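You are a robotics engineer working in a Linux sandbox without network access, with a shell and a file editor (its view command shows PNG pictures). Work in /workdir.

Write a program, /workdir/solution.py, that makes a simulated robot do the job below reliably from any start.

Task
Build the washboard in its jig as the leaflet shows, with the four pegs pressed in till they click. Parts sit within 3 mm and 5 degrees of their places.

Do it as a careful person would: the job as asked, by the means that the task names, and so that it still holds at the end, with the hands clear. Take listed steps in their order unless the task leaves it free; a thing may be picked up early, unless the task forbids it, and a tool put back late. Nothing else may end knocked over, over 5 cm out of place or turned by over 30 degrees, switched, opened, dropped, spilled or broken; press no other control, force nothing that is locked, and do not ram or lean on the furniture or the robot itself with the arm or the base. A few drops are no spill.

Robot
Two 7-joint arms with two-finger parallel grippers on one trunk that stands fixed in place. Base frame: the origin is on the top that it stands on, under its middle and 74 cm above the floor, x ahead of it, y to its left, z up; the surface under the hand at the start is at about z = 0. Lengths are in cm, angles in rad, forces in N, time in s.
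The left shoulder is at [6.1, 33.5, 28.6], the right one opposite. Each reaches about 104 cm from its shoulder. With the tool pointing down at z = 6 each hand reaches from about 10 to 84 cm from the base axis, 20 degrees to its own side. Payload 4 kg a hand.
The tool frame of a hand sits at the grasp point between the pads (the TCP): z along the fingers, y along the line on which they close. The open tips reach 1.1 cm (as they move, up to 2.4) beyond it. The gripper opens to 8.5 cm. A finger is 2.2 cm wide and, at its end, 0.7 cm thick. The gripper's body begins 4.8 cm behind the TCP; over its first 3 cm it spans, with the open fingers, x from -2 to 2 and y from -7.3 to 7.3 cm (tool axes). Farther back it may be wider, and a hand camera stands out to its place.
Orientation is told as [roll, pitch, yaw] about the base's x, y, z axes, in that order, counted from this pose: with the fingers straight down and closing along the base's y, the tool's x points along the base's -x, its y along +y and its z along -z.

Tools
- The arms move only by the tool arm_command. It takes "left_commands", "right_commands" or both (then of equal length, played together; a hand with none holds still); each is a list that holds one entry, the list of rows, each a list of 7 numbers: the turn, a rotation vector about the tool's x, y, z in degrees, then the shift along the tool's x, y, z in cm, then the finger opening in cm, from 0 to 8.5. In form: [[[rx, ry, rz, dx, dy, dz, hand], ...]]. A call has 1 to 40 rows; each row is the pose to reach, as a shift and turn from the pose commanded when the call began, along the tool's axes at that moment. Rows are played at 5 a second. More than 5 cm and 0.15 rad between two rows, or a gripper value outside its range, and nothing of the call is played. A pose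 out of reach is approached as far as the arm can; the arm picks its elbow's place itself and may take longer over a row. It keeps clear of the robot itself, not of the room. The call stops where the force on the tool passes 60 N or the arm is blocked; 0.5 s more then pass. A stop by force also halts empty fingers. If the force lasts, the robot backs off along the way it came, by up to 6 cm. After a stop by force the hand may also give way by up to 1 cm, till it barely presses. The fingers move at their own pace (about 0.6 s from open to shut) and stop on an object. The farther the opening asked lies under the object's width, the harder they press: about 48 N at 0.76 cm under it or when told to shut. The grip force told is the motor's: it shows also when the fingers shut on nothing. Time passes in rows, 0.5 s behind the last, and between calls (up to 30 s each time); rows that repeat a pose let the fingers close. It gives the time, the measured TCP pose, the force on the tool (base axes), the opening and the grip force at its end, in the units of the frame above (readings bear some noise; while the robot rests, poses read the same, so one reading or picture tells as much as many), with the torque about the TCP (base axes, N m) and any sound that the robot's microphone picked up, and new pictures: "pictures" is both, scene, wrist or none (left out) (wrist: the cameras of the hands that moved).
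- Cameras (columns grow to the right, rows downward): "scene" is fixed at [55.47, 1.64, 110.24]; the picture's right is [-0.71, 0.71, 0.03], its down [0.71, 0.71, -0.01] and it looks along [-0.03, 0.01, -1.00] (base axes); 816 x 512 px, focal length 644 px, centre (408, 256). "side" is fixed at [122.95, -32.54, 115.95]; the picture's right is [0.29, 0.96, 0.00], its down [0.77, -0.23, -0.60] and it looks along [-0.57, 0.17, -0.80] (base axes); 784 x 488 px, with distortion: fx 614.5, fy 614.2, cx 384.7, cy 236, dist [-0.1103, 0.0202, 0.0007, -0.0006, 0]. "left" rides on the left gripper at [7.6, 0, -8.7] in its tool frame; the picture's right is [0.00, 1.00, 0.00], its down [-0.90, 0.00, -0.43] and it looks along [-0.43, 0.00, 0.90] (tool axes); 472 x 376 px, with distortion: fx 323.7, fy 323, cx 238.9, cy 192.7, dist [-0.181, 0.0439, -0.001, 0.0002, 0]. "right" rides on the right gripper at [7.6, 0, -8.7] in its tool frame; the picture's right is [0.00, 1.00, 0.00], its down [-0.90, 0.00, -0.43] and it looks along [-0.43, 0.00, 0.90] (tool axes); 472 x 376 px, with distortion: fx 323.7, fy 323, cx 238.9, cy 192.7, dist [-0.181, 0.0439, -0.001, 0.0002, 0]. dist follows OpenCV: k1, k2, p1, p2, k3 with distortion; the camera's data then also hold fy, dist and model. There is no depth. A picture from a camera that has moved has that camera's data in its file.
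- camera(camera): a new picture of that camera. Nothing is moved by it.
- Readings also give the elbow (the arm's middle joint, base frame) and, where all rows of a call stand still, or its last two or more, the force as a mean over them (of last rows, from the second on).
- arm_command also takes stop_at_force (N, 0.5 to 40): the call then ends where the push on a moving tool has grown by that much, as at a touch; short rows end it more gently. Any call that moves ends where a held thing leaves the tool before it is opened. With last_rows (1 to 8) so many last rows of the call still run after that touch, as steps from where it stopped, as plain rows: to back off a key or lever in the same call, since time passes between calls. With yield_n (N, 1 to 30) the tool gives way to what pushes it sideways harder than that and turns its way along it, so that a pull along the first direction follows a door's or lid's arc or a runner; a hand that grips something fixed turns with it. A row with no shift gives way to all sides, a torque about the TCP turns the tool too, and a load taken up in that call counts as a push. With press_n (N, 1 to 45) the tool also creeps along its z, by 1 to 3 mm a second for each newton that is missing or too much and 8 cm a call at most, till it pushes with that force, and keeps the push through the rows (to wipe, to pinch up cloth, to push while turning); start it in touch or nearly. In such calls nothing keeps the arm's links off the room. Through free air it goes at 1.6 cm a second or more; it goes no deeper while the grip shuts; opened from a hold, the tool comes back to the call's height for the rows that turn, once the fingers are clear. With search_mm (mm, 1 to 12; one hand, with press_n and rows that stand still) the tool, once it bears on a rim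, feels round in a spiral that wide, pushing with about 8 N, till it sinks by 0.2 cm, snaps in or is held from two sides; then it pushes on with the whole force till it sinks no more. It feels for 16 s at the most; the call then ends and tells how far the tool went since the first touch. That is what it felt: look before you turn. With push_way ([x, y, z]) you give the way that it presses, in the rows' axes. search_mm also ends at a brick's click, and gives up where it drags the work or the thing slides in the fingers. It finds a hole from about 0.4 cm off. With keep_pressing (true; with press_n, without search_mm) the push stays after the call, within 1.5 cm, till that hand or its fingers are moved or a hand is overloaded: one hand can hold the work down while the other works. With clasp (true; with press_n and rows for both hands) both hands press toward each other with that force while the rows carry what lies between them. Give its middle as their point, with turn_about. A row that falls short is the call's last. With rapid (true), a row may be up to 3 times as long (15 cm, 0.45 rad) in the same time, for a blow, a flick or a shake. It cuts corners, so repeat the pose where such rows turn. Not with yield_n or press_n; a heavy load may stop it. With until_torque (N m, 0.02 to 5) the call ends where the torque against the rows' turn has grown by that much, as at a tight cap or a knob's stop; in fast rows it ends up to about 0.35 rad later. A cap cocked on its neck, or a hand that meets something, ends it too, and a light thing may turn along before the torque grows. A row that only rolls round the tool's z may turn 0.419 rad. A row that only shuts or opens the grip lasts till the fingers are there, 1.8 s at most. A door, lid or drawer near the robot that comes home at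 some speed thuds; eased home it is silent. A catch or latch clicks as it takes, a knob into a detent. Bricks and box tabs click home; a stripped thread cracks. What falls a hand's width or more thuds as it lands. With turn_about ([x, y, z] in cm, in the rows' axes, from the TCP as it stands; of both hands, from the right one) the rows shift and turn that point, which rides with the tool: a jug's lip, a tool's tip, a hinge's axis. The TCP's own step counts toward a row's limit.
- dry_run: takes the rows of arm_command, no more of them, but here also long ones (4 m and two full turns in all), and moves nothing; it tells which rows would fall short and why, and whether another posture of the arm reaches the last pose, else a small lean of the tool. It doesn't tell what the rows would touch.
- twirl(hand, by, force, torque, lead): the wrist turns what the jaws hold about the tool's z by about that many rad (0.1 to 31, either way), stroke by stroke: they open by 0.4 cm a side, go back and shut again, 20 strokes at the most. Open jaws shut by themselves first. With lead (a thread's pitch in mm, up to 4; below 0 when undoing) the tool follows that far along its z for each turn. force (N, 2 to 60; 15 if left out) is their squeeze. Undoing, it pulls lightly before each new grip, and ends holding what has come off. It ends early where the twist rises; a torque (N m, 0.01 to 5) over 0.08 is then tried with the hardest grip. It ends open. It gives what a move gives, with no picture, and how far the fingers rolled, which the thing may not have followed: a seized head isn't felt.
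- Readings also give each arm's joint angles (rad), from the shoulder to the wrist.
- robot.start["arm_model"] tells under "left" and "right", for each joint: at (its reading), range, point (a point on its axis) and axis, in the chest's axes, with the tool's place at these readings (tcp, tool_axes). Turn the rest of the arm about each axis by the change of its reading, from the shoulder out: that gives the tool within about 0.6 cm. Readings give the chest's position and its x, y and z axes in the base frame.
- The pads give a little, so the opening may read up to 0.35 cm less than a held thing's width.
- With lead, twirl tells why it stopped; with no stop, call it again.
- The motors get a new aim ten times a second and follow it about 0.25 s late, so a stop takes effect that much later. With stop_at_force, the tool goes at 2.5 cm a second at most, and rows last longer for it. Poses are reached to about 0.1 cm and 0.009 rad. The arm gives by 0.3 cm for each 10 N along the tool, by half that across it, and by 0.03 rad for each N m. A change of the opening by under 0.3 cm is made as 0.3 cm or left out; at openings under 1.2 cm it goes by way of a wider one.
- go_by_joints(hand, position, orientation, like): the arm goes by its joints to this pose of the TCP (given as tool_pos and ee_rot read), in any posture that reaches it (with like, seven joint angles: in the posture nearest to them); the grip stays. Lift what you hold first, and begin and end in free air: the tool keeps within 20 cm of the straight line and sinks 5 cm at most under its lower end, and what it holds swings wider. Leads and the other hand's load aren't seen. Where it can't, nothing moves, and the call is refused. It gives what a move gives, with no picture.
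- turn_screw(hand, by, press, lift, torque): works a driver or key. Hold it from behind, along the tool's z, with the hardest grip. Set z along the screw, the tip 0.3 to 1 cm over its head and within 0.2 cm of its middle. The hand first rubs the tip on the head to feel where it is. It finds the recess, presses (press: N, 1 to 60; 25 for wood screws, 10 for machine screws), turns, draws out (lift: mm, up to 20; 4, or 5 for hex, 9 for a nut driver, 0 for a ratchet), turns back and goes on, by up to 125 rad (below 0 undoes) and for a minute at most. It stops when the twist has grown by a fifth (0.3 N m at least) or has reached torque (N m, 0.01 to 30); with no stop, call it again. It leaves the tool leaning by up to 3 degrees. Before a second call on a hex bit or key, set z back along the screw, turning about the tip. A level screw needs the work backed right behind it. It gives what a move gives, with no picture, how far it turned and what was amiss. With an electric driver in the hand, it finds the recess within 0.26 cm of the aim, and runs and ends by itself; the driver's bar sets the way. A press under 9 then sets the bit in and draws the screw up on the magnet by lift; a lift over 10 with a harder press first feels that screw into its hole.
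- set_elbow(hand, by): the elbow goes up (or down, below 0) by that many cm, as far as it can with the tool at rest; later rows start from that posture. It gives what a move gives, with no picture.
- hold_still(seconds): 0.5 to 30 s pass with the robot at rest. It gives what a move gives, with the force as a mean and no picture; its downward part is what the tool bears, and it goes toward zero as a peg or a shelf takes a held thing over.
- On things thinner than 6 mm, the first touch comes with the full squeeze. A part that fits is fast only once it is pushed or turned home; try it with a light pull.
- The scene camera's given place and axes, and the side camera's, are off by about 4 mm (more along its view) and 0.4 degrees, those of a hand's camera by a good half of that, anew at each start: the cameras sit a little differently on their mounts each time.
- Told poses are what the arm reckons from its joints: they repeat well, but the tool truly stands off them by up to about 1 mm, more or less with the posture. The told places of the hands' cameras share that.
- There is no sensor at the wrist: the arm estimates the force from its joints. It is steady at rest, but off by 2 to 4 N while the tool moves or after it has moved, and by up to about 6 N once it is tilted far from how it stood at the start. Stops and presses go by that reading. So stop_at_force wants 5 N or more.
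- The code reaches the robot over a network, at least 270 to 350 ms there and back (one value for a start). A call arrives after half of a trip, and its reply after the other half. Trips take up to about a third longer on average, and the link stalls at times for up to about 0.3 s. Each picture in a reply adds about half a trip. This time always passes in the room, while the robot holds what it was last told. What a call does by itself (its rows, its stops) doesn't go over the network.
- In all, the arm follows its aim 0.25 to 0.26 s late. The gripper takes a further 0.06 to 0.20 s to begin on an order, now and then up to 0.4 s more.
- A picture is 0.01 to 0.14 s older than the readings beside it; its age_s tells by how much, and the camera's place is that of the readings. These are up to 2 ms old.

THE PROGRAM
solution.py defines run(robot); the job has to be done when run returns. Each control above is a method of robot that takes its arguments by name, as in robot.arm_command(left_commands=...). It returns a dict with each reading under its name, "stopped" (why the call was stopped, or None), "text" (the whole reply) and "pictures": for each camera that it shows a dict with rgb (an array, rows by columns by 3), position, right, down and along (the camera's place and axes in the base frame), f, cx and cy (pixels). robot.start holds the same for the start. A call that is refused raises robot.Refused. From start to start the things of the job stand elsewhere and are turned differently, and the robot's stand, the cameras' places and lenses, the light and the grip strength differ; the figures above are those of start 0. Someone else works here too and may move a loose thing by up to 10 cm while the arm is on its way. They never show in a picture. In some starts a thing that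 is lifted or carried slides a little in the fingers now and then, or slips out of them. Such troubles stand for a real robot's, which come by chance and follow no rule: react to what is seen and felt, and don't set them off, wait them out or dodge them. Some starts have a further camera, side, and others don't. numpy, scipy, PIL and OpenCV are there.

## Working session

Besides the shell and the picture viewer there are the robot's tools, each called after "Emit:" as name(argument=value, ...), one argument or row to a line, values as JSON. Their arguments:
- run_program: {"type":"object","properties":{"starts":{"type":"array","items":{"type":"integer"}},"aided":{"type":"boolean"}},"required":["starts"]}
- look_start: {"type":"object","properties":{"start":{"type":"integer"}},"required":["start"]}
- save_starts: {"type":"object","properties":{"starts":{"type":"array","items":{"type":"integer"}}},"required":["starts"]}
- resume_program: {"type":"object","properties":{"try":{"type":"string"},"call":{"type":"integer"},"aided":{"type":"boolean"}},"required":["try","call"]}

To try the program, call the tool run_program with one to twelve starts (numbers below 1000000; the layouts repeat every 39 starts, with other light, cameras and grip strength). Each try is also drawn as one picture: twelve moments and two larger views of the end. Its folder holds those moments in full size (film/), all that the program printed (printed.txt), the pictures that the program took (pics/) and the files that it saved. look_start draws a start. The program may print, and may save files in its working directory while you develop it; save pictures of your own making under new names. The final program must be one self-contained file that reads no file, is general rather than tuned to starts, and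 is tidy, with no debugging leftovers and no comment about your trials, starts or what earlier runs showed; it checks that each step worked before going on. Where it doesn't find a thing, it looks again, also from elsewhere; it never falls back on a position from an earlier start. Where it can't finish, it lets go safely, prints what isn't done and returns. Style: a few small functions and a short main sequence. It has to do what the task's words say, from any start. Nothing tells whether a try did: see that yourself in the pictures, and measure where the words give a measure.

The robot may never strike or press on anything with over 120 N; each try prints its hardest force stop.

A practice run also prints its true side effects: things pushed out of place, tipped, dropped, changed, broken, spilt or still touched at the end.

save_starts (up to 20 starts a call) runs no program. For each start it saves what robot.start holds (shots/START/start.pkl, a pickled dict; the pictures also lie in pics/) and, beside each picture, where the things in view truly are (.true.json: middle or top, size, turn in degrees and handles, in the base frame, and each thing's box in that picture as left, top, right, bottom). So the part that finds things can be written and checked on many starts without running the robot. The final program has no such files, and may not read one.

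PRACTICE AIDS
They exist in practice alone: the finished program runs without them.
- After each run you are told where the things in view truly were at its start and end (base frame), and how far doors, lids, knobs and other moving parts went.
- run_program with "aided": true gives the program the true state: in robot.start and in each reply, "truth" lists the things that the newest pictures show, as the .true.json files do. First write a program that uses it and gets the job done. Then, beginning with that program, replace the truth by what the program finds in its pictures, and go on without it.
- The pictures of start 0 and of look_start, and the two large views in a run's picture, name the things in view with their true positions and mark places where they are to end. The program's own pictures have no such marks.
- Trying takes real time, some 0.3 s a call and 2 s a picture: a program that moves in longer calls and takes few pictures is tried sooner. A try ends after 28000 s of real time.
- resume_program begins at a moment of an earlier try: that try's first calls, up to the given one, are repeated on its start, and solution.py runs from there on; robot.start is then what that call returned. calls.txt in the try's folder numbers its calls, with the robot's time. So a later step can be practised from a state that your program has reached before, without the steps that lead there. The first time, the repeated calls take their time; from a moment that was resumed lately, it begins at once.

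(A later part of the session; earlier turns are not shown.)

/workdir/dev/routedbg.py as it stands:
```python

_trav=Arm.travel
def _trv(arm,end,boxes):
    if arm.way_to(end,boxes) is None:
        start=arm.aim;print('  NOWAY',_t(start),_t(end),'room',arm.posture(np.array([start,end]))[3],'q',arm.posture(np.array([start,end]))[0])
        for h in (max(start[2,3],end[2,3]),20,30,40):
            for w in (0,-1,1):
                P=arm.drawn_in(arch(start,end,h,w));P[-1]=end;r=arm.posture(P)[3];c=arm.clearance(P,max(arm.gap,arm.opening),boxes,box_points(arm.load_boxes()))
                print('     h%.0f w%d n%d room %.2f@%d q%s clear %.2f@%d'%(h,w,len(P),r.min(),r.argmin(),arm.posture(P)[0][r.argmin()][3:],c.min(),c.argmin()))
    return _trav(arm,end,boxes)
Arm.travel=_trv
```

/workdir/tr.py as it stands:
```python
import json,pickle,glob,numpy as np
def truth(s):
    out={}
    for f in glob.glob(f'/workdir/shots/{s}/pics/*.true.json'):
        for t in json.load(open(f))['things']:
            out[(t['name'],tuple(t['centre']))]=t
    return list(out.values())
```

```bash
cd /workdir; cat src/70_work.py
```

```text
# ---------------------------------------------------------------- planning a move

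SPARE = 1.2                                        # how much wider than a part the fingers are beside it
EITHER_WAY = [np.eye(4), turn(z=np.pi)]
FEET = {"leg": 1.0, "rail": RAIL_END, "peg": PEG_HALF, **dict.fromkeys(BOARDS, BOARD_HALF_HEIGHT)}   # below the origin

# How to move a part: the pose that it is taken to have, the tool's pose in its frame, the openings of the fingers
# on it and beside it, and its turn in the seat.
Plan = namedtuple("Plan", "part pose arm grasp openings way")


class Seat:
    """A place for a part.

    supports are the things that bear it, and where() gives its pose on them; it may be let go at
    any of the turns of that pose. It goes in by depth, and meets the supports at spots along its x.
    """

    def __init__(self, kind, supports, where, turns, depth, spots=(0,)):
        self.kind, self.supports, self.where, self.turns, self.depth = kind, supports, where, turns, depth
        self.spots = spots
        self.feet = np.array([(x, 0, -FEET[kind]) for x in spots])


def grasp_set(width, ways, spare=SPARE):
    """From pairs of a pose of the finger tips and what speaks against it: tool poses, costs and the openings."""
    tips, costs = map(np.array, zip(*ways))
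    return tips @ shift(z=-tip_reach(width)), costs + 0.6 * (SPARE - spare), (width, width + spare)


def from_above(z, tilts=(0, -0.25, 0.25), x=0.0, cost=0.0):
    return [(shift(x, z=z) @ way @ DOWN @ turn(y=tilt), cost + abs(tilt)) for way, tilt in product(EITHER_WAY, tilts)]


def aslant(about, slants, spins, depths, sides=(0,), cost=0.0):
    """The finger tips by depths beyond the origin of a frame, with the hand at slants in degrees to its z."""
    return [(about @ spin @ turn(y=slant) @ DOWN @ shift(side, z=depth) @ way,
             cost + 0.3 * min(slant, 0.5) + 0.7 * (max(depths) - depth) + 0.5 * abs(side))
            for slant, spin, depth, side, way in product(np.radians(slants), spins, depths, sides, EITHER_WAY)]


LYING = (45, 60, 75, 90, 105)
BY_ITS_FACES = grasp_set(0.6, from_above(BOARD_HALF_HEIGHT - 3.4))
BY_ITS_EDGES = [way for z in (5.2, 3.5) for way in aslant(shift(z=z), LYING, AROUND[6::12], np.linspace(0.8, -0.8, 17), cost=1.5)]
BY_ITS_SIDES = [way for x, z in product((0, -2, 2, -4, 4), (-0.6, -0.3, 0, 0.3))
                for way in from_above(z, (0, -0.25, 0.25, -0.5, 0.5), x, 0.1 * abs(x) + z + 0.6)]
BY_ITS_BODY = [way for z in (2.5, 0.5, 4.5) for way in aslant(shift(z=z), LYING, AROUND[::6], (0.9, 0.5, 0.1), cost=1.5 + 0.1 * abs(z - 2.5))]
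BY_ITS_HEAD = aslant(shift(z=0.45), (0, 30, *LYING, 120, 135), AROUND, (0.75, 0.5, 0.3), (0, -0.35, 0.35, -0.7, 0.7))
END_TO_END = [way for spin in AROUND for way in aslant(spin @ turn(np.pi / 2), [0], [np.eye(4)], (0.75, 0.5, 0.3), (0, -0.4, 0.4, -0.7, 0.7), 1)]
GRASPS = {
    "leg": [grasp_set(3.2, BY_ITS_SIDES, spare) for spare in (SPARE, 0.5)],
    "rail": [grasp_set(2.4, from_above(RAIL_END - 5.6)), *(grasp_set(2.4, BY_ITS_BODY, spare) for spare in (SPARE, 0.5))],
    "head board": [BY_ITS_FACES, *(grasp_set(5.9, BY_ITS_EDGES, spare) for spare in (SPARE, 0.5))],
    "ribbed panel": [BY_ITS_FACES],
    "peg": [grasp_set(width, ways, spare) for width, ways in ((1.9, BY_ITS_HEAD), (2.3, END_TO_END)) for spare in (SPARE, 0.35)],
}


def strain(bench, arm, part, poses, openings, rise):
    """For tool poses at a part: below 0 if the arm is easy there and that much higher, infinite if it cannot be there."""
    room, free, higher = np.zeros(len(poses)), np.full(len(poses), 0.2), poses.copy()
    higher[:, 2, 3] += rise
    able = (poses[:, 2, 2] < 0.05) & (np.abs(poses[:, 2, 1]) < 0.45)
    if able.any():
        room[able] = np.minimum(arm.posture(poses[able])[3], arm.posture(higher[able])[3])
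    able = room > 0
    for opening in openings:
        if able.any():
            free[able] = np.minimum(free[able], arm.clearance(poses[able], opening, bench.solids(arm, part)))
            able &= free > 0.02
    return np.where(able, -np.minimum(room, 0.5) - free, np.inf)


def awkwardness(bench, arm, part, seat, tools):
    """For the tool at each turn of a seat: a cost for a poor view of it, and for letting go above it."""
    cost = 0.4 * np.sqrt(np.array(seat.turns)[:, 2, 3]) + 0.6 * np.maximum(-tools[:, 2, 0], 0) * bool(seat.supports)
    if seat.kind == "rail" and seat.supports:
        foot, boxes = apply(seat.where(), [(x, 0, -4.5) for x in (-1.3, 1.3)]), bench.boxes(part)
        cost += [hidden(eye + 2 * UP, foot, boxes).mean() for eye in (tools @ arm.camera)[:, :3, 3]]
    return cost


def plan(bench, parts, seat):
    """The best plan to bring one of the parts to the seat; None if there is no way."""
    goals, rises = seat.where() @ np.array(seat.turns), seat.depth + 1 - np.array(seat.turns)[:, 2, 3]
    flips = [np.eye(4)] + [turn(y=np.pi)] * (seat.kind in ("rail", *BOARDS))
    best, least = None, np.inf
    for (grasps, costs, openings), part, flip, arm in product(GRASPS[seat.kind], parts, flips, bench.arms):
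        if costs.min() - 1.4 >= least:
            continue
        pose = part.pose @ flip
        taking = costs + strain(bench, arm, part, pose @ grasps, openings, 4)
        taking += sum(np.abs((pose @ grasps - tool) * [1, 1, 1, 0.2]).max((1, 2)) < 0.2 for tool in bench.tried)
        for k in np.argsort(taking)[:np.isfinite(taking).sum()]:
            if taking[k] - 0.7 >= least:
                break
            tools = goals @ grasps[k]
            total = taking[k] + strain(bench, arm, part, tools, openings, rises)
            if total.min() < least:
                total += awkwardness(bench, arm, part, seat, tools)
            j = total.argmin()
            ends = shift(z=4) @ pose @ grasps[k], shift(z=rises[j]) @ tools[j]
            load = placed(inv(grasps[k]), part.shape.boxes)
            if total[j] < least and route(arm, *ends, bench.solids(arm, part), openings[1], load, [0.5]):
                best, least = Plan(part, pose, arm, grasps[k], openings, seat.turns[j]), total[j]
    return best


# ---------------------------------------------------------------- taking a part


def not_there(bench, part):
    bench.refuted.append(Thing(part.kind, part.pose))
    return Stuck(f"the {part.kind} is not where it was", part)


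def look_at_part(bench, part, seat):
    """Measure a loose part from near, if may be with the hand as it is to take it."""
    rough = None if part.fallen else plan(bench, [part], seat)
    if part.kind == "peg":
        views = bench.look_closely(bench.arms, head_of(part.pose), 17, part)
        pose, support = peg_at(views, head_of(part.pose), bench.boxes(part)) if views else (None, 0)
    elif rough:
        rough.arm.opening = 6.5
        pose, support = best_fit(bench.look_over(rough.arm, rough.pose @ rough.grasp, 9), part, bench.boxes(part))
    else:
        pose, support = best_fit(bench.look_closely(bench.arms, part.pose[:3, 3], 23, part), part, bench.boxes(part))
    if support < (0.55 if part.kind == "peg" else 0.35):
        raise not_there(bench, part)
    part.pose = pose


def grip(bench, choice):
    """Close the fingers on the part."""
    part, arm, grasp = choice.part, choice.arm, choice.grasp
    part.pose, arm.width = choice.pose, choice.openings[0]
    bench.tried.append(part.pose @ grasp)
    arm.set_opening(choice.openings[1])
    bench.travel(arm, arm.raised(part.pose @ grasp, 3 if part.kind == "peg" else 7))
    if not bench.measure([arm.look()], part, (0.5, 0.5, 0.003, 0.001, 0.001, 0.03), frame(part.pose[:3, 3])):
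        raise Stuck(f"the {part.kind} has moved", part)
    take = part.pose @ grasp
    if not arm.feel(take, 10, step=0.4):
        if distance(arm.pose, take) > 0.6:
            raise Stuck(f"the fingers met something beside the {part.kind}")
        arm.play([shift(z=0.1) @ take])
    arm.set_opening(0)
    if abs(arm.gap - arm.width + 0.1) > 0.3:
        raise Stuck(f"the fingers missed the {part.kind}")
    square = untwist(inv(arm.pose) @ take) * [1, 0, 1, 0, 1, 0]     # the pads centre the part and set it square
    arm.load, arm.hold, part.source = part, twist(square) @ inv(grasp), part.pose


def pick(bench, choice):
    """Take the part and lift it clear of its holder."""
    part, arm = choice.part, choice.arm
    grip(bench, choice)
    bench.measure_load(arm, 1 if part.fallen else (2, 1, 0.05, 1, 0.05, 1))
    low, height = arm.aim, part.pose[2, 3]
    if not (arm.feel(shift(z=4) @ low, 30, step=0.5) and load_seen(bench, arm) and part.pose[2, 3] > height + 2.5):
        arm.feel(low, 8, step=0.3)
        release(arm)
        raise Stuck(f"the {part.kind} did not come up with the hand")


def load_seen(bench, arm):
    """Measure the load, if need be again from higher up; True if a picture bears it out."""
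    for _ in range(2):
        if bench.measure_load(arm):
            return True
        arm.go(arm.raised(arm.aim, 2))
    return bench.measure_load(arm)


def release(arm):
    arm.load = None
    arm.set_opening(arm.width + SPARE)
    arm.go(arm.raised(arm.aim, 6))


def set_down(bench, arm, pose):
    """Set the load down on something flat, at this pose."""
    bench.travel(arm, arm.raised(pose @ inv(arm.hold), 3.5))
    bench.measure_load(arm)
    if arm.feel(shift(z=1) @ pose @ inv(arm.hold), 8, step=0.4):
        arm.feel(shift(z=-0.1) @ pose @ inv(arm.hold), 6)
    arm.load.fallen = True
    release(arm)


RESTS = {"leg": (1, np.eye(4), [np.eye(4)]), "rail": (RAIL_END, np.eye(4), EITHER_WAY),   # height, lie, and turns as good
         "head board": (0.3, turn(x=np.pi / 2), EITHER_WAY), "peg": (PEG_HEAD, turn(y=np.pi / 2), AROUND)}


def resting_places(bench, part):
    """Seats for the part on the free part of the leg tray, those with most room around them first."""
    for tray in bench.all("leg tray") if part.kind in RESTS else []:
        height, lie, spins = RESTS[part.kind]
        places = np.array([shift(x, y, TRAY_TOP + height) @ yaw for x, y, yaw in product((0, -6, 6, -12, 12), (0, -3, 3), AROUND[::2])])
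        points = np.array([apply(place @ lie, box_points(part.shape.boxes)) for place in places])
        room = gaps(apply(tray.pose, points), 0, bench.boxes(part, tray), 5) * (np.abs(points) < (19, 7, 99)).all((1, 2))
        turns = [shift(z=drop) @ lie @ spin for drop, spin in product((0, 0.35, 0.7), spins)]
        for place in tray.pose @ places[np.argsort(-room, kind="stable")[:min(24, np.sum(room > 1))]]:
            yield Seat(part.kind, [], place.copy, turns, 1)


def lay_out(bench, part, seat):
    """Set the part down so that a hand can take it to the seat; True if there was a way to."""
    lying = part.pose
    for rest in resting_places(bench, part):
        choice = plan(bench, [part], rest)
        part.pose = rest.where() @ rest.turns[0]
        onward = choice and plan(bench, [part], seat)
        part.pose = lying
        if onward:
            pick(bench, choice)
            set_down(bench, choice.arm, rest.where() @ choice.way)
            return True
    return False


def fetch(bench, seat):
    """Pick up a part for the seat, one that has fallen first; gives the plan for it."""
    parts = sorted(bench.all(seat.kind, False), key=lambda part: not part.fallen)
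    if len(parts) > 1 and not parts[0].fallen:
        handiest = plan(bench, parts, seat)
        parts.sort(key=lambda part: not (handiest and part is handiest.part))
    for part in parts:
        for tries in range(3):
            look_at_part(bench, part, seat)
            choice = plan(bench, [part], seat)
            if choice:
                pick(bench, choice)
                return choice
            if tries == 2 or not lay_out(bench, part, seat):
                break
    raise Stuck(f"there is no {seat.kind} that a hand can take to its place")


# ---------------------------------------------------------------- seating a part


def measure_supports(bench, arm, seat, tool):
    """Measure what bears the seat, with the hand as it is to come there, else from where it can be seen."""
    spots = sorted(apply(seat.where(), seat.feet), key=lambda spot: norm(spot - arm.aim[:3, 3]))
    upright, height = tool[2, 2] < -0.8, seat.depth + (5 if seat.kind == "rail" else 3)
    if upright:
        shifts = [(spot - apply(tool, (4, 0, 0))) * [1, 1, 0] for spot in spots] if len(seat.supports) > 1 else [0 * UP]
        views = [view for by in shifts for view in bench.look_over(arm, frame(by) @ tool, height)]
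        if all([bench.measure(views, support) for support in seat.supports]):
            return
    views = [view for spot in spots for view in bench.look_closely([arm], spot + seat.depth * UP, 17, *seat.supports)]
    if not all([bench.measure(views, support) for support in seat.supports]):
        raise Stuck(f"what is to bear the {seat.kind} is not where it was")


def height_in(seat, arm):
    """How far the load is above its place, at the foot where it is highest."""
    return (apply(arm.pose @ arm.hold, seat.feet) - apply(seat.where(), seat.feet))[:, 2].max()


def lower(bench, arm, seat, height, force, step):
    """Feel straight down till the load is at this height above its place; True if it got there."""
    arm.feel(shift(z=height - 0.1 - height_in(seat, arm)) @ arm.aim, force, step)
    bench.measure_load(arm)
    return height_in(seat, arm) < height + 0.25


def ease_home(bench, arm, seat):
    """Push a load that sticks in its seat while it is moved a little to and fro; True if it went home."""
    nudges = [shift(x, y) for x, y in ((0, 0), (0, 0.2), (0, -0.2), (0.2, 0), (-0.2, 0), (0, 0))]
    rows = [seat.where() @ nudge @ inv(seat.where()) @ arm.aim for nudge in nudges for _ in range(4)]
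    arm.play(rows, press_n=18, push_way=(-arm.aim[2, :3]).tolist())
    bench.measure_load(arm)
    return height_in(seat, arm) < 0.2


def pecks(seat, ring):
    """Small changes of a seat's pose to try in turn: none, then those on a ring."""
    pitch = ring * 0.1
    shifts = [shift(pitch * np.cos(angle), pitch * np.sin(angle)) for angle in np.linspace(0, 2 * np.pi, 4 * ring + 3)[1:]]
    turns = [turn(z=side * 2 * pitch / np.ptp(seat.spots)) for side in (-1, 1) if len(seat.spots) > 1]
    return [np.eye(4), *turns, *shifts] if ring else [np.eye(4)] * 2


def insert(bench, arm, seat, way):
    """Lower the load into its seat; if it catches, lift it and try again, later on a little to one side."""
    def tool(height, peck=np.eye(4)):
        return shift(z=height - end) @ seat.where() @ peck @ way @ inv(arm.hold)

    def goes_in():
        if not lower(bench, arm, seat, entry, 14 if seat.kind == "peg" else 8, 0.1):
            return False
        return not entry or lower(bench, arm, seat, end, 18, 0.3) or (not end and ease_home(bench, arm, seat))

    entry, end = max(0, seat.depth - (2.5 if seat.kind in BOARDS else 0.5)), way[2, 3]
    for ring in (0, 1, 2):
        if seat.supports:
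            measure_supports(bench, arm, seat, tool(0))
        bench.measure_load(arm)
        bench.travel(arm, arm.raised(tool(seat.depth), 2.5))
        if not load_seen(bench, arm):
            raise Stuck(f"the {seat.kind} has turned in the hand")
        for peck in pecks(seat, ring):
            arm.settle(tool(seat.depth + 0.25, peck), apply(arm.hold, seat.feet))
            if goes_in():
                return
            arm.go(shift(z=seat.depth + 0.8 - height_in(seat, arm)) @ arm.aim, step=1)
    raise Stuck(f"the {seat.kind} does not go into its place")


def sits(bench, arms, part, seat, views=()):
    """Look whether the part sits in the seat, and if so count it as built."""
    before, spread = part.pose, (0.05 if part.kind in BOARDS else 0.3, 0.3, 0.2, 0.01, 0.01, 0.05)
    part.pose = seat.where()
    top = part.pose[:3, 3] + FEET[part.kind] * UP
    seen = bench.measure(views, part, spread) or bench.measure(bench.look_closely(arms, top, 20, part), part, spread)
    off = untwist(inv(seat.where()) @ part.pose)
    part.built = seen and norm(off[:3]) < 0.3 and norm(off[3:]) < 0.09
    part.pose = seat.where() @ level(*off[:2], 0, off[5]) if part.built else part.pose if seen else before
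    return part.built


def bring(bench, seat):
    """Bring a loose part into the seat; gives the arm that holds it there."""
    bench.hints = [Thing(seat.kind, shift(z=share * seat.depth) @ seat.where()) for share in (0, 0.5, 1)]
    choice = fetch(bench, seat)
    insert(bench, choice.arm, seat, choice.way)
    return choice.arm


def put_in(bench, seat):
    """Fill the seat, unless a part has slipped into it, and see that the part sits."""
    for part in bench.all(seat.kind, False):
        if distance(part.pose, seat.where()) < 1 and sits(bench, bench.arms, part, seat):
            return
    arm = bring(bench, seat)
    part = arm.load
    release(arm)
    part.pose, part.fallen, arm.opening = seat.where(), True, max(arm.opening, 6.5)
    if not sits(bench, [arm], part, seat, bench.look_over(arm, arm.aim, 3)):
        raise Stuck(f"the {part.kind} does not sit in its place", part)
```

```bash
cd /workdir; cat src/80_pegs.py src/90_main.py; cat build.sh dev/log.py resume.sh lg.sh dev/exp_leg.py; ls dev runs
```

```text
# ---------------------------------------------------------------- pegs

STARTED = 0.5                                      # how far the fingers put a peg into its hole


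def peg_in(bench, hole):
    return next((peg for peg in bench.all("peg", True) if distance(peg.pose, hole.pose) < 2), None)


def start_peg(bench, hole):
    """Put a peg so far into the hole that it stays there."""
    arm = bring(bench, Seat("peg", [hole], lambda: hole.pose @ shift(z=PEG_HALF - STARTED), AROUND, STARTED))
    arm.load.built = True
    release(arm)


def above_peg(bench, peg):
    """The arm that is easiest with its shut fingers just over the peg, and its pose there."""
    poses = frame(peg.pose[:3, 3] + (PEG_HALF + tip_reach(0) + 0.8) * UP) @ np.array(AROUND) @ DOWN
    costs = {(arm, k): distance(arm.aim, pose) / 100 + angle_between(arm.aim, pose) / 10 - min(room, 0.5)
             for arm in bench.arms for k, (pose, room) in enumerate(zip(poses, arm.posture(poses)[3]))}
    arm, k = min(costs, key=costs.get)
    return arm, poses[k]


def press(bench, peg, hole):
    """Press the peg with the shut fingers, harder and harder, till it clicks."""
    arm, above = above_peg(bench, peg)
    home = hole.pose[2, 3] + PEG_HALF + tip_reach(0) - 0.04
    arm.opening = 0
    bench.travel(arm, arm.raised(above, 2))
    arm.settle(above, np.array([tip_reach(0) * UP]))
    if arm.feel(shift(z=home - 0.7 - above[2, 3]) @ arm.aim, 6):
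        raise Stuck("there is no peg in the hole", peg)
    for force in (20, 32, 45):
        arm.play([arm.aim] * 10, press_n=force)
        clicked = "snap" in str(arm.reply.get("heard"))
        if clicked:
            break
    peg.pressed = abs(arm.pose[2, 3] - home) < (0.4 if clicked else 0.15)
    peg.pose = hole.pose @ shift(z=0.1)
    arm.go(shift(z=2) @ above)
    if not peg.pressed:
        raise Stuck("the peg does not go home", peg)


# ---------------------------------------------------------------- the job

ATTEMPTS = 14


def in_jig(jig):
    return Seat("leg", [jig], lambda: jig.pose @ shift(z=JIG_TOP + 1), [np.eye(4)], 1.2, (-15, 15))


def in_mortise(leg, x):
    return Seat("rail", [leg], lambda: leg.pose @ shift(x, z=1 + RAIL_BODY), EITHER_WAY, RAIL_END - RAIL_BODY)


def lined_up(things, spots, z):
    """The level pose, z higher than the things, whose x axis best has them at these spots."""
    places = np.array([thing.pose[:3, 3] for thing in things])
    along = (spots - np.mean(spots)) @ places
    return level(*places.mean(0) + z * UP, np.arctan2(along[1], along[0])) @ shift(-np.mean(spots))


def in_grooves(kind, rails):
    """A board that is held by its edges is let go once the grooves guide it."""
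    spots = np.array([-0.5, 0.5]) * distance(rails[0].pose, rails[1].pose)
    turns = [shift(z=height) @ way for height, way in product((0, 4.5, 6, 7.5), EITHER_WAY)]
    return Seat(kind, rails, lambda: lined_up(rails, spots, BOARD_HALF_HEIGHT - RAIL_BODY), turns, RAIL_BODY + RAIL_END, spots)


def on_tenons(holes):
    depth = RAIL_END - RAIL_BODY
    return Seat("leg", holes, lambda: lined_up(holes, MORTISES, 1 - depth), [np.eye(4)], depth, MORTISES)


def build(bench):
    """Do those steps of the leaflet that are still to do."""
    if bench.missing("jig"):
        raise Stuck("the jig is not to be found")
    if not bench.all("leg", True):
        put_in(bench, in_jig(*bench.all("jig")))
    leg = min(bench.all("leg", True), key=lambda one: one.pose[2, 3])
    for x in MORTISES[len(bench.all("rail", True)):]:
        put_in(bench, in_mortise(leg, x))
    rails = sorted(bench.all("rail"), key=lambda rail: (inv(leg.pose) @ rail.pose)[0, 3])
    for kind, pair in zip(BOARDS, (rails[:2], rails[2:])):
        if not bench.all(kind, True):
            put_in(bench, in_grooves(kind, pair))
    holes = [Thing("hole", rail.pose @ shift(z=RAIL_END)) for rail in rails]
    if len(bench.all("leg", True)) < 2:
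        put_in(bench, on_tenons(holes))
        survey(bench)
    for hole in holes:
        if not peg_in(bench, hole):
            start_peg(bench, hole)
        if not peg_in(bench, hole).pressed:
            press(bench, peg_in(bench, hole), hole)


def attempt(step, bench, *more):
    """Run a step; if it does not work out, say why and give False."""
    try:
        step(bench, *more)
        return True
    except (Stuck, bench.robot.Refused) as trouble:
        print(trouble)
        if isinstance(trouble, Stuck) and trouble.astray:
            bench.forget(trouble.astray)
        return False


def put_back(bench, arm):
    """Put the load back where it was taken."""
    part = arm.load
    if part.fallen or part.kind == "leg":
        set_down(bench, arm, part.source)
    else:
        insert(bench, arm, Seat(part.kind, [], lambda: part.source, [], 2.4), np.eye(4))
        release(arm)


def let_go(bench, arm):
    """Lower the load till something bears it, and let it go."""
    part = arm.load
    arm.feel(shift(z=-box_points(part.boxes())[:, 2].min()) @ arm.aim, 6, step=0.3)
    part.fallen = True
    release(arm)


def withdraw(bench, arm):
    """Raise the empty hand and bring it to rest."""
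    if arm.opening == 0:
        arm.set_opening(min(arm.gap + SPARE, OPEN))
    arm.rise_to(32)
    if arm.way_to(bench.lookout(arm, 0), bench.solids(arm)):
        bench.rest(arm)
    else:
        arm.rise_to(44)
        arm.go_by_joints(bench.lookout(arm, 0))


def back_off(bench):
    """Put back what a hand holds, and bring both arms to rest."""
    for arm in bench.arms:
        for step in (put_back, let_go):
            if arm.load:
                attempt(step, bench, arm)
    for arm in bench.arms:
        if distance(arm.aim, bench.lookout(arm, 0)) > 1:
            attempt(withdraw, bench, arm)


def still_to_do(bench):
    done = [thing.kind for thing in bench.things if thing.built and (thing.kind != "peg" or thing.pressed)]
    left = {kind: COUNTS.get(kind, 1) - done.count(kind) for kind in ("leg", "rail", *BOARDS, "peg")}
    return ", ".join(f"{count} x {kind}" for kind, count in left.items() if count)


def finish(bench):
    for _ in range(ATTEMPTS):
        back_off(bench)
        if attempt(survey, bench) and attempt(build, bench):
            break
    back_off(bench)
    print(f"not in place: {still_to_do(bench)}" if still_to_do(bench) else "the washboard is built")


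def run(robot):
    bench = Bench(robot)
    attempt(Bench.wake, bench)
    finish(bench)
#!/bin/bash
cd /workdir; cat src/[0-9]*.py "$@" > solution.py; python3 -m py_compile solution.py && wc -l solution.py

# ======== DEV HOOKS
import pickle as _pk, os as _os
_print=print;_LOG=open('log.txt','w')
def print(*a,**k):
    _print(*a,file=_LOG,flush=True)
    if not str(a[0]).startswith((' ','==','##')): _print(*a)
np.set_printoptions(precision=2,suppress=True,linewidth=200)
_N=[0]; _B=[None]
def _s(T):
    u=untwist(T); return '[%.2f %.2f %.2f | %.1f %.1f %.1f]'%(*u[:3],*np.degrees(u[3:]))
def _t(T):
    l,y=lean_and_yaw(T); return '[%.2f %.2f %.2f | lean %.1f %.1f yaw %.1f]'%(*T[:3,3],*np.degrees(l[:2]),np.degrees(y))
_play=Arm.play
def _logplay(self,poses,**o):
    try: ok=_play(self,poses,**o)
    except Stuck as e: ok=e
    r=self.reply;h=self.hand
    ex=[l for l in r['text'].split('\n') if not l.startswith(('left_','right_','time','chest','left joints allow','right joints allow','stops so'))]
    e=untwist(inv(poses[-1])@self.pose)
    print('  t%.0f %s n%d %s err[%.2f %.2f %.2f|%.1f %.1f %.1f] F%s T%s gap %.2f/%.0f q3=%.1f q7=%.1f'%(r['time'],h[0],len(poses),_t(self.pose),*e[:3],*np.degrees(e[3:]),r[h+'_contact_force'],r[h+'_ft_torque'],self.gap,r[h+'_grasp_force'],r[h+'_joint angles'][2],r[h+'_joint angles'][6]),o or '',' | '.join(ex)[:400])
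    if isinstance(ok,Stuck): raise ok
    return ok
Arm.play=_logplay
_look=Arm.look
def _loglook(self,*a,**k):
    v=_look(self,*a,**k);_N[0]+=1;v.n=_N[0];v.saved=1
    _pk.dump(dict(pic=v.pic,mount=inv(v.told)@v.pose,tool=v.tool,fingers=v.fingers,hand=self.hand),open('view%03d.pkl'%v.n,'wb'))
    return v
Arm.look=_loglook
_vinit=View.__init__
def _loginit(self,picture,*a,**k):
    _vinit(self,picture,*a,**k);self.pic=picture
View.__init__=_loginit
_F=[0]
_FITS=[];_QUIET=[0];_INH=[0]
_ml=Bench.measure_load
def _logml(self,*a,**k):
    _INH[0]=1
    try: return _ml(self,*a,**k)
    finally: _INH[0]=0
Bench.measure_load=_logml

class _Counted:
    def __init__(s,robot,n=0): s._r=robot;s.n=n;s.start=robot.start;s.Refused=robot.Refused
    def __getattr__(s,k):
        f=getattr(s._r,k)
        def g(*a,**kw):
            s.n+=1;r=f(*a,**kw)
            if k in('set_elbow','go_by_joints'): h=kw['hand'];print('  t%.0f'%r['time'],k,h,'q3=%.2f'%r[h+'_joint angles'][2],r[h+'_tool_pos'],r[h+'_elbow'],r['stopped'],' | '.join(l for l in r['text'].split('\n') if not l.startswith(('left_','right_','time','chest')))[:200])
            return r
        return g
def checkpoint(bench):
    r=bench.robot
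    def strip(o): return {k:v for k,v in vars(o).items() if k not in('robot','arms','shape')}
    things=[(t.kind,strip(t)) for t in bench.things]
    st=dict(things=things,arms=[{**strip(a),'reply':{k:v for k,v in a.reply.items() if k not in('pictures','truth')},'load':bench.things.index(a.load) if a.load else None} for a in bench.arms],n=r.n,bench=dict(tried=bench.tried,leads=bench.leads,refuted=[(t.kind,t.pose) for t in bench.refuted],hints=[(t.kind,t.pose) for t in bench.hints]))
    _pk.dump(st,open('ck%03d.pkl'%r.n,'wb'));print('== checkpoint',r.n,[t.kind for t in bench.things if t.built][-1:])
def restore(robot,st):
    b=Bench.__new__(Bench);b.robot=_Counted(robot,st['n']);b.things=[];b.arms=[];b.leads={};b.refuted=[];b.hints=[];b.tried=[];vars(b).update(st.get('bench',{}))
    for k in('refuted','hints'): setattr(b,k,[Thing(*x) for x in getattr(b,k)])
    for k,d in st['things']:
        t=Thing(k,d['pose']);vars(t).update(d);b.things.append(t)
    for d in st['arms']:
        a=Arm.__new__(Arm);a.width=0;vars(a).update(d);a.robot=b.robot;a.load=None if d['load'] is None else b.things[d['load']];b.arms.append(a)
    return b

_Bi=Bench.__init__
def _binit(self,robot): _Bi(self,_Counted(robot))
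Bench.__init__=_binit
def _ck(name):
    f=globals()[name]
    def g(bench,*a,**k):
        checkpoint(bench);print('####',name,*[x.kind for x in a if hasattr(x,'kind')][:1]);return f(bench,*a,**k)
    globals()[name]=g
for _n in ('put_in','start_peg','press','survey'): _ck(_n)
def _quiet(name):
    f=globals()[name]
    def g(*a,**k):
        _QUIET[0]+=1
        try: return f(*a,**k)
        finally: _QUIET[0]-=1
    globals()[name]=g
_quiet('confirm');_quiet('refit');_quiet('best_fit');_quiet('peg_at')
def _note(views,thing,pose,sup,boxes,pivot,spread,tag=''):
    if _QUIET[0]: return
    pv=thing.pose if pivot is None else pivot;_F[0]+=1
    print('    fit#%d %s%s %s views %s sup %.2f -> %s delta %s'%(_F[0],thing.kind,' INHAND' if _INH[0] else '',tag,[getattr(v,'n',0) for v in views],sup,_s(pose),_s(inv(pv)@pose@inv(thing.pose)@pv)))
    _FITS.append(dict(views=[getattr(v,'n',0) for v in views],kind=thing.kind,prior=thing.pose,pose=pose,sup=sup,spread=spread,boxes=list(boxes),pivot=pivot,fallen=thing.fallen))
    with open('fits.pkl','ab') as f: _pk.dump(_FITS[-1],f)
_refit=refit;_best=best_fit;_peg_at=peg_at;_confirm=confirm
def refit(views,thing,spread,boxes,pivot=None,starts=()):
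    r=_refit(views,thing,spread,boxes,pivot,starts);_note(views,thing,*r,boxes,pivot,spread);return r
def best_fit(views,thing,boxes):
    r=_best(views,thing,boxes);_note(views,thing,*r,boxes,None,None,'BEST');return r
def peg_at(views,head,boxes):
    r=_peg_at(views,head,boxes);_note(views,Thing('peg',frame(head)),*r,boxes,None,None,'AT %s axis %s'%(head,r[0][:3,2]));return r
def confirm(views,guesses,known,count):
    r=_confirm(views,guesses,known,count)
    for t in r: print('  FOUND',t.kind,'fallen'*t.fallen,_s(t.pose),'axis',t.pose[:3,2],'score/odds',[(round(float(s),2),o) for g,s,o in guesses if g is t])
    if len(r)<count and guesses: print('  NOTFOUND',guesses[0][0].kind,count-len(r),'views',[getattr(v,'n',0) for v in views])
    return r
_survey=survey
def survey(bench):
    _survey(bench)
    for a in bench.arms: print('  mount',untwist(a.mount)*[1,1,1,1e3,1e3,1e3])
_settle=Arm.settle
def _logsettle(self,pose,tips):
    _settle(self,pose,tips);print('    settled miss',(apply(self.pose,tips)-apply(pose,tips))[[0,-1]].ravel(),'feet',apply(self.pose,tips)[[0,-1]].ravel())
Arm.settle=_logsettle
def _hs(seat,arm): return (apply(arm.pose@arm.hold,seat.feet)-apply(seat.where(),seat.feet))[:,2]
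_lower=lower;_ease=ease_home
def lower(bench,arm,seat,height,*a):
    r=_lower(bench,arm,seat,height,*a);print('    LOWER',seat.kind,'to %.2f'%height,r,'heights',_hs(seat,arm));return r
def ease_home(bench,arm,seat):
    r=_ease(bench,arm,seat);print('    EASE',seat.kind,r,'heights',_hs(seat,arm));return r
_pick=pick
def pick(bench,c):
    print('    PICK',c.part.kind,c.arm.hand,'slant %.0f w%.1f'%(np.degrees(np.arccos(np.clip(-c.grasp[2,2],-1,1))),c.openings[1]),_s(c.pose),_t(c.pose@c.grasp));return _pick(bench,c)
_set_down=set_down
def set_down(bench,arm,pose):
    print('    SETDOWN',arm.load.kind,_s(pose));return _set_down(bench,arm,pose)
import traceback as _tb
_run=run
def run(robot):
    try: _run(robot)
    except Exception as e:
        print('  '+_tb.format_exc());print('CRASH',repr(e)[:150])
#!/bin/bash
# ./resume.sh "RUN_startS:CALL ..." [extra dev files]: builds solution.py that restores the checkpoint whose time matches, and calls RESUME(bench)
cd /workdir; L="$1"; shift
python3 - $L <<'PY'
import sys,base64,zlib
bs=[base64.b64encode(zlib.compress(open('/workdir/runs/%s/ck%03d.pkl'%(a.split(':')[0],int(a.split(':')[1])),'rb').read())).decode() for a in sys.argv[1:]]
open('/workdir/dev/_resume.py','w').write(f'''
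def RESUME(bench): finish(bench)
def run(robot):
    import base64,zlib
    sts=[_pk.loads(zlib.decompress(base64.b64decode(b))) for b in {bs!r}]
    def off(st): return sum(norm(np.subtract(robot.start[a['hand']+'_tool_pos'],a['reply'][a['hand']+'_tool_pos'])) for a in st['arms'] if a['hand']+'_tool_pos' in robot.start)+0.001*abs(robot.start.get('time',0)-max(a['reply']['time'] for a in st['arms']))
    bench=restore(robot,min(sts,key=off))
    try: RESUME(bench)
    except Stuck as e: print('STUCK',e)
    except Exception as e:
        print('  '+_tb.format_exc());print('CRASH',repr(e)[:150])
''')
PY
./build.sh dev/log.py dev/_resume.py "$@"
#!/bin/bash
# lg.sh RUN_startS 'sedrange' [width]: log without set_elbow lines and plain free moves (MOVES=1 keeps them)
sed -n "$2" /workdir/runs/$1/log.txt | grep -v set_elbow | if [ -n "$MOVES" ]; then cat; else grep -vE "^  t[0-9]+ [lr] .*q7=[-0-9.]* *$"; fi | sed 's/err\[[^]]*\]//; s/q3=.*q7=[-0-9.]*//; s/stopped in row \([0-9]*\) ([a-z]* hand): the force on the tool changed.*/TOUCH \1/; s/views \[[^]]*\]//; s/ T\[[^]]*\]//; s/.stop_at_force.: /sf/; s/, .push_way.*}//; s/  */ /g' | cut -c1-${3:-170}

def RESUME(bench):
    leg0=bench.all('leg',True)[0]
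    rails=sorted(bench.all("rail"), key=lambda rail: (inv(leg0.pose) @ rail.pose)[0, 3])
    holes=[Thing("hole", rail.pose @ shift(z=RAIL_END)) for rail in rails]
    seat=on_tenons(holes);choice=fetch(bench,seat);arm=choice.arm;leg=arm.load
    tool=lambda h,peck=np.eye(4):shift(z=h)@seat.where()@peck@inv(arm.hold)
    measure_supports(bench,arm,seat,tool(0));bench.measure_load(arm);bench.travel(arm,arm.raised(tool(seat.depth),2.5));load_seen(bench,arm)
    def hs(): return (apply(leg.pose,seat.feet)-apply(seat.where(),seat.feet))[:,2]
    def drop():
        arm.load=None;arm.set_opening(4.4);v=arm.look()
        leg.pose=best_of([fit([v],Thing('leg',shift(z=z)@seat.where()),(0.3,0.3,0.3,0.03,0.02,0.01),bench.boxes(leg)) for z in (0,0.45)])[0]
        return hs()
    def regrip():
        arm.feel(leg.pose@choice.grasp,8,0.3);arm.set_opening(0);arm.load=leg;arm.hold=inv(arm.pose)@leg.pose;bench.measure_load(arm)
    for k in range(TRIALS):
      for name in NAMES:
        arm.settle(tool(seat.depth+0.25),apply(arm.hold,seat.feet))
        if not lower(bench,arm,seat,1.4,8,0.1): out='no entry %s'%hs()
        elif name=='release':
            ok=lower(bench,arm,seat,0,10,0.3);out='%s %s'%(ok,hs())
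            if not ok: out+=' released %s'%drop();regrip()
        elif name=='drop': out='%s'%drop();regrip()
        elif name=='fast':
            arm.play([tool(-0.1)]);bench.measure_load(arm);out='%s'%hs()
        elif name=='hard':
            ok=lower(bench,arm,seat,0,10,0.3);out='%s %s'%(ok,hs())
            if not ok: arm.play([arm.aim]*10,press_n=40);bench.measure_load(arm);out+=' pressed %s'%hs()
        print(name,out)
        arm.go(shift(z=seat.depth+0.8-height_in(seat,arm))@arm.aim,step=1);bench.measure_load(arm)
TRIALS=5;NAMES=['release','drop','fast','hard']
dev:
_resume.py
aided.py
collect.py
exp_leg.py
log.py
probe1.py
probe2.py
probe3.py
probe4.py
routedbg.py

runs:
003_start6
004_start6
005_start13
006_start12
007_start12
008_start12
009_start12
010_start12
011_start12
012_start12
013_start12
013_start6
014_start0
014_start11
014_start17
014_start23
014_start3
014_start5
015_start1
015_start10
015_start13
015_start14
015_start15
015_start16
015_start18
015_start2
015_start4
015_start7
015_start8
015_start9
016_start0
016_start12
016_start7
017_start0
017_start12
017_start7
018_start0
018_start12
018_start13
018_start17
018_start22
018_start7
019_start12
020_start12
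021_start0
021_start11
021_start12
021_start17
021_start22
021_start5
021_start6
021_start7
022_start0
022_start11
022_start12
022_start17
022_start22
022_start5
022_start6
022_start7
023_start6
024_start6
025_start0
025_start11
025_start13
025_start17
025_start22
025_start5
026_start39
026_start40
026_start44
026_start46
026_start47
026_start50
026_start51
026_start56
026_start59
026_start70
027_start44
```

```bash
cd /workdir; cat smoke.py
```

```text
"""kinematic mock: planning and control flow on saved layouts, with perfect sight. usage: smoke.py [log] [drop=KIND] starts.."""
import sys,os,glob,pickle,time,traceback,io,contextlib
os.environ['OMP_NUM_THREADS']='1'
import numpy as np
from multiprocessing import Pool
from tr import truth
LOG='log' in sys.argv
DROP=[a[5:].replace('_',' ') for a in sys.argv if a.startswith('drop=')]
src=''.join(open(f).read() for f in sorted(glob.glob('/workdir/src/[0-9]*.py')))
NAMES={'washboard jig':'jig','washboard leg':'leg','washboard rail':'rail','washboard leaflet':'leaflet','rail board':'rail tray','leg board':'leg tray','panel board':'panel tray'}
def job(s0):
    s=s0%39;rng=np.random.default_rng(s0)
    G={};exec(compile(src,'src','exec'),G);g=type('G',(),{k:staticmethod(v) if callable(v) and not isinstance(v,type) else v for k,v in G.items() if not k.startswith('__')})
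    T=[]
    for t in truth(s):
        k=NAMES.get(t['name'],t['name']);c=list(t['centre'])
        if k not in g.SHAPES or k=='panel tray': continue
        if k in('jig','leaflet','rail tray','leg tray'): c[2]=0
        p=g.level(*c,np.radians(t['yaw']))
        if k=='peg' and t['tilt']>1: p=PEGS(s,t,g)
        if k=='leg' and t['tilt']>3: p=p@g.turn(x=np.radians(t['tilt']))
        T.append(G['Thing'](k,p,k=='peg'))
    K=lambda k:[t for t in T if t.kind==k]
    if not K('leaflet'): T.append(G['Thing']('leaflet',g.level(22,-20,0,2.36)))
    if K('head board') and K('ribbed panel'): T.append(G['Thing']('panel tray',g.lined_up(K('ribbed panel')+K('head board'),np.array([-4.1,4.1]),-7.3)))
    B=[];notes=[];drops=list(DROP);due=[None]
    def fall(part):
        b=B[0];jig=b.all('jig')[0]
        for _ in range(2000):
            xy=part.pose[:2,3]+rng.normal(0,7,2)
            lie={'rail':g.shift(z=1.19)@g.turn(y=np.pi/2)@g.turn(z=rng.integers(4)*np.pi/2),'leg':g.shift(z=1),'peg':g.shift(z=.95)@g.turn(y=np.pi/2)}.get(part.kind,g.shift(z=.3)@g.turn(x=np.pi/2))
            for z in (0,.8,1):
                p=g.level(*xy,z,rng.uniform(0,6.3))@lie;pts=g.apply(p,g.box_points(part.shape.boxes,.7))
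                rel=g.apply(np.linalg.inv(jig.pose),p[:3,3]);on=z==0 or any(g.beyond(np.r_[xy,z-.05],*t.boxes()[0])<0 for t in b.things if t.kind in('jig',*g.TRAYS))
                if on and np.hypot(*xy)<78 and g.gaps(pts[None],0,b.boxes(part))[0]>-.02: return p
    class R:
        Refused=KeyError
        def __init__(r):
            r.start=pickle.load(open(f'/workdir/shots/{s}/start.pkl','rb'));r.t=0;r.n=0;r.arms={};r.state={k:v for k,v in r.start.items() if k not in('pictures',)}
            r.pose={h:g.frame(r.start[h+'_tool_pos'],g.Rotation.from_euler('xyz',r.start[h+'_ee_rot']).as_matrix())@g.DOWN for h in('left','right')}
            r.cam={h:np.linalg.inv(r.pose[h])@g.View(r.start['pictures'][h]).told for h in r.pose};r.width=3.2
        def reply(r,text='',**more):
            r.n+=1
            for h,p in r.pose.items():
                r.state[h+'_tool_pos']=p[:3,3].copy();r.state[h+'_ee_rot']=g.Rotation.from_matrix((p@g.DOWN)[:3,:3]).as_euler('xyz');r.state[h+'_joint angles']=[0]*7
            r.state.update(time=r.t,stopped=None,text=text);return {**r.state,**more}
        def arm_command(r,**k):
            more={}
            for h,arm in zip(r.pose,B[0].arms):
                if h+'_commands' in k:
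                    rows=np.array(k[h+'_commands'][0]);assert 1<=len(rows)<=40
                    P=[r.pose[h]]+[r.pose[h]@g.twist(np.r_[x[3:6],np.radians(x[:3])]) for x in rows]
                    for a,b in zip(P,P[1:]):
                        d=g.untwist(np.linalg.inv(a)@b);assert np.linalg.norm(d[:3])<5 and np.linalg.norm(d[3:])<.15,d
                    r.pose[h]=P[-1];r.t+=len(rows)/5+.9
                    if arm.load and due[0] is not None:
                        due[0]-=1
                        if due[0]<0:
                            due[0]=None;r.width=0;arm.load.pose=r.pose[h]@arm.hold;p=fall(arm.load);T.append(G['Thing'](arm.load.kind,p,True));notes.append('DROP(%.0f,%.0f,%.1f)'%tuple(p[:3,3]))
                    r.state[h+'_finger_gap']=rows[-1,6] if rows[-1,6]>0 else r.width
                    if not arm.load and rows[-1,6]==0 and r.pose[h][2,3]<21.5 and r.pose[h][2,3]>19 and k.get('stop_at_force')==6: r.pose[h][2,3]=21.46;more=dict(stopped='force')
            return r.reply('',**more,**(dict(heard='snap') if 'press_n' in k else {}))
        def hold_still(r,seconds): r.t+=seconds;return r.reply()
        def go_by_joints(r,hand,position,orientation,like):
            notes.append('J') if r.n>10 else 0
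            r.pose[hand]=g.frame(position,g.Rotation.from_euler('xyz',orientation).as_matrix())@g.DOWN;return r.reply()
        def camera(r,camera):
            c=r.pose[camera]@r.cam[camera];p=dict(r.start['pictures'][camera]);p.update(rgb=p['rgb'][:8,:8],position=c[:3,3],right=c[:3,0],down=c[:3,1],along=c[:3,2]);r.t+=.6;r.n+=1
            return dict(pictures={camera:p})
    r=R()
    def guesses(bench,views,kind,anyhow):
        out=K(kind)
        for t in out: T.remove(t)
        return [(t,2,1) for t in out]
    _rc=G['recheck']
    def recheck(bench,views):
        T.extend(bench.all('peg',False));_rc(bench,views)
    G['recheck']=recheck;G['guesses']=guesses;G['fit']=lambda views,thing,*a,**k:(thing.pose,.9 if views else 0);G['calibrate']=lambda *a:None
    G['peg_at']=lambda views,head,boxes:(min(B[0].all('peg'),key=lambda t:np.linalg.norm(g.head_of(t.pose)-head)).pose,.9)
    _fg=G['Bench'].forget
    def forget(self,t):
        _fg(self,t)
        if r.width: T.append(t)
    G['Bench'].forget=forget
    _bi=G['Bench'].__init__
    def binit(self,robot): _bi(self,robot);B.append(self)
    G['Bench'].__init__=binit
    _pick=G['pick']
    def pick(bench,c):
        r.width=c.openings[0];sl=np.degrees(np.arccos(np.clip(-c.grasp[2,2],-1,1)));notes.append(c.arm.hand[0]+c.part.kind[:2]+('%.0f'%sl if c.part.fallen else ''))
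        if c.part.kind in drops and rng.random()<{'rail':.4,'peg':.4,'leg':.55}.get(c.part.kind,1): drops.remove(c.part.kind);due[0]=rng.integers(0,4)
        return _pick(bench,c)
    G['pick']=pick;G['ATTEMPTS']=len(DROP)+2
    _sd=G['set_down']
    def set_down(*a): notes.append('down');return _sd(*a)
    G['set_down']=set_down
    if LOG:
        os.makedirs('/tmp/smk',exist_ok=True);os.chdir('/tmp/smk');exec(open('/workdir/dev/log.py').read()+open('/workdir/dev/routedbg.py').read(),G)
    out=io.StringIO();t0=time.time()
    with contextlib.redirect_stdout(out):
        try: G['run'](r)
        except Exception: print(traceback.format_exc()[-900:])
    return '%d: t%.0f n%d cpu%.0f %s | %s'%(s0,r.t,r.n,time.time()-t0,' '.join(notes),out.getvalue().strip().replace('the washboard is built','OK').replace('\n',' ; ')[:900])
def PEGS(s,t,g):
    f='/workdir/pegtruth.pkl'
    if os.path.exists(f):
        for p in pickle.load(open(f,'rb')).get(s,[]):
            if np.linalg.norm(p[:3,3]-t['centre'])<.5: return p
    return g.level(*t['centre'],np.radians(t['yaw']))@g.turn(x=np.radians(t['tilt']))
if __name__=='__main__':
    S=[int(a) for a in sys.argv[1:] if a.isdigit()] or range(39)
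    with Pool(2) as P:
        for o in P.imap(job,S): print(o,flush=True)
```

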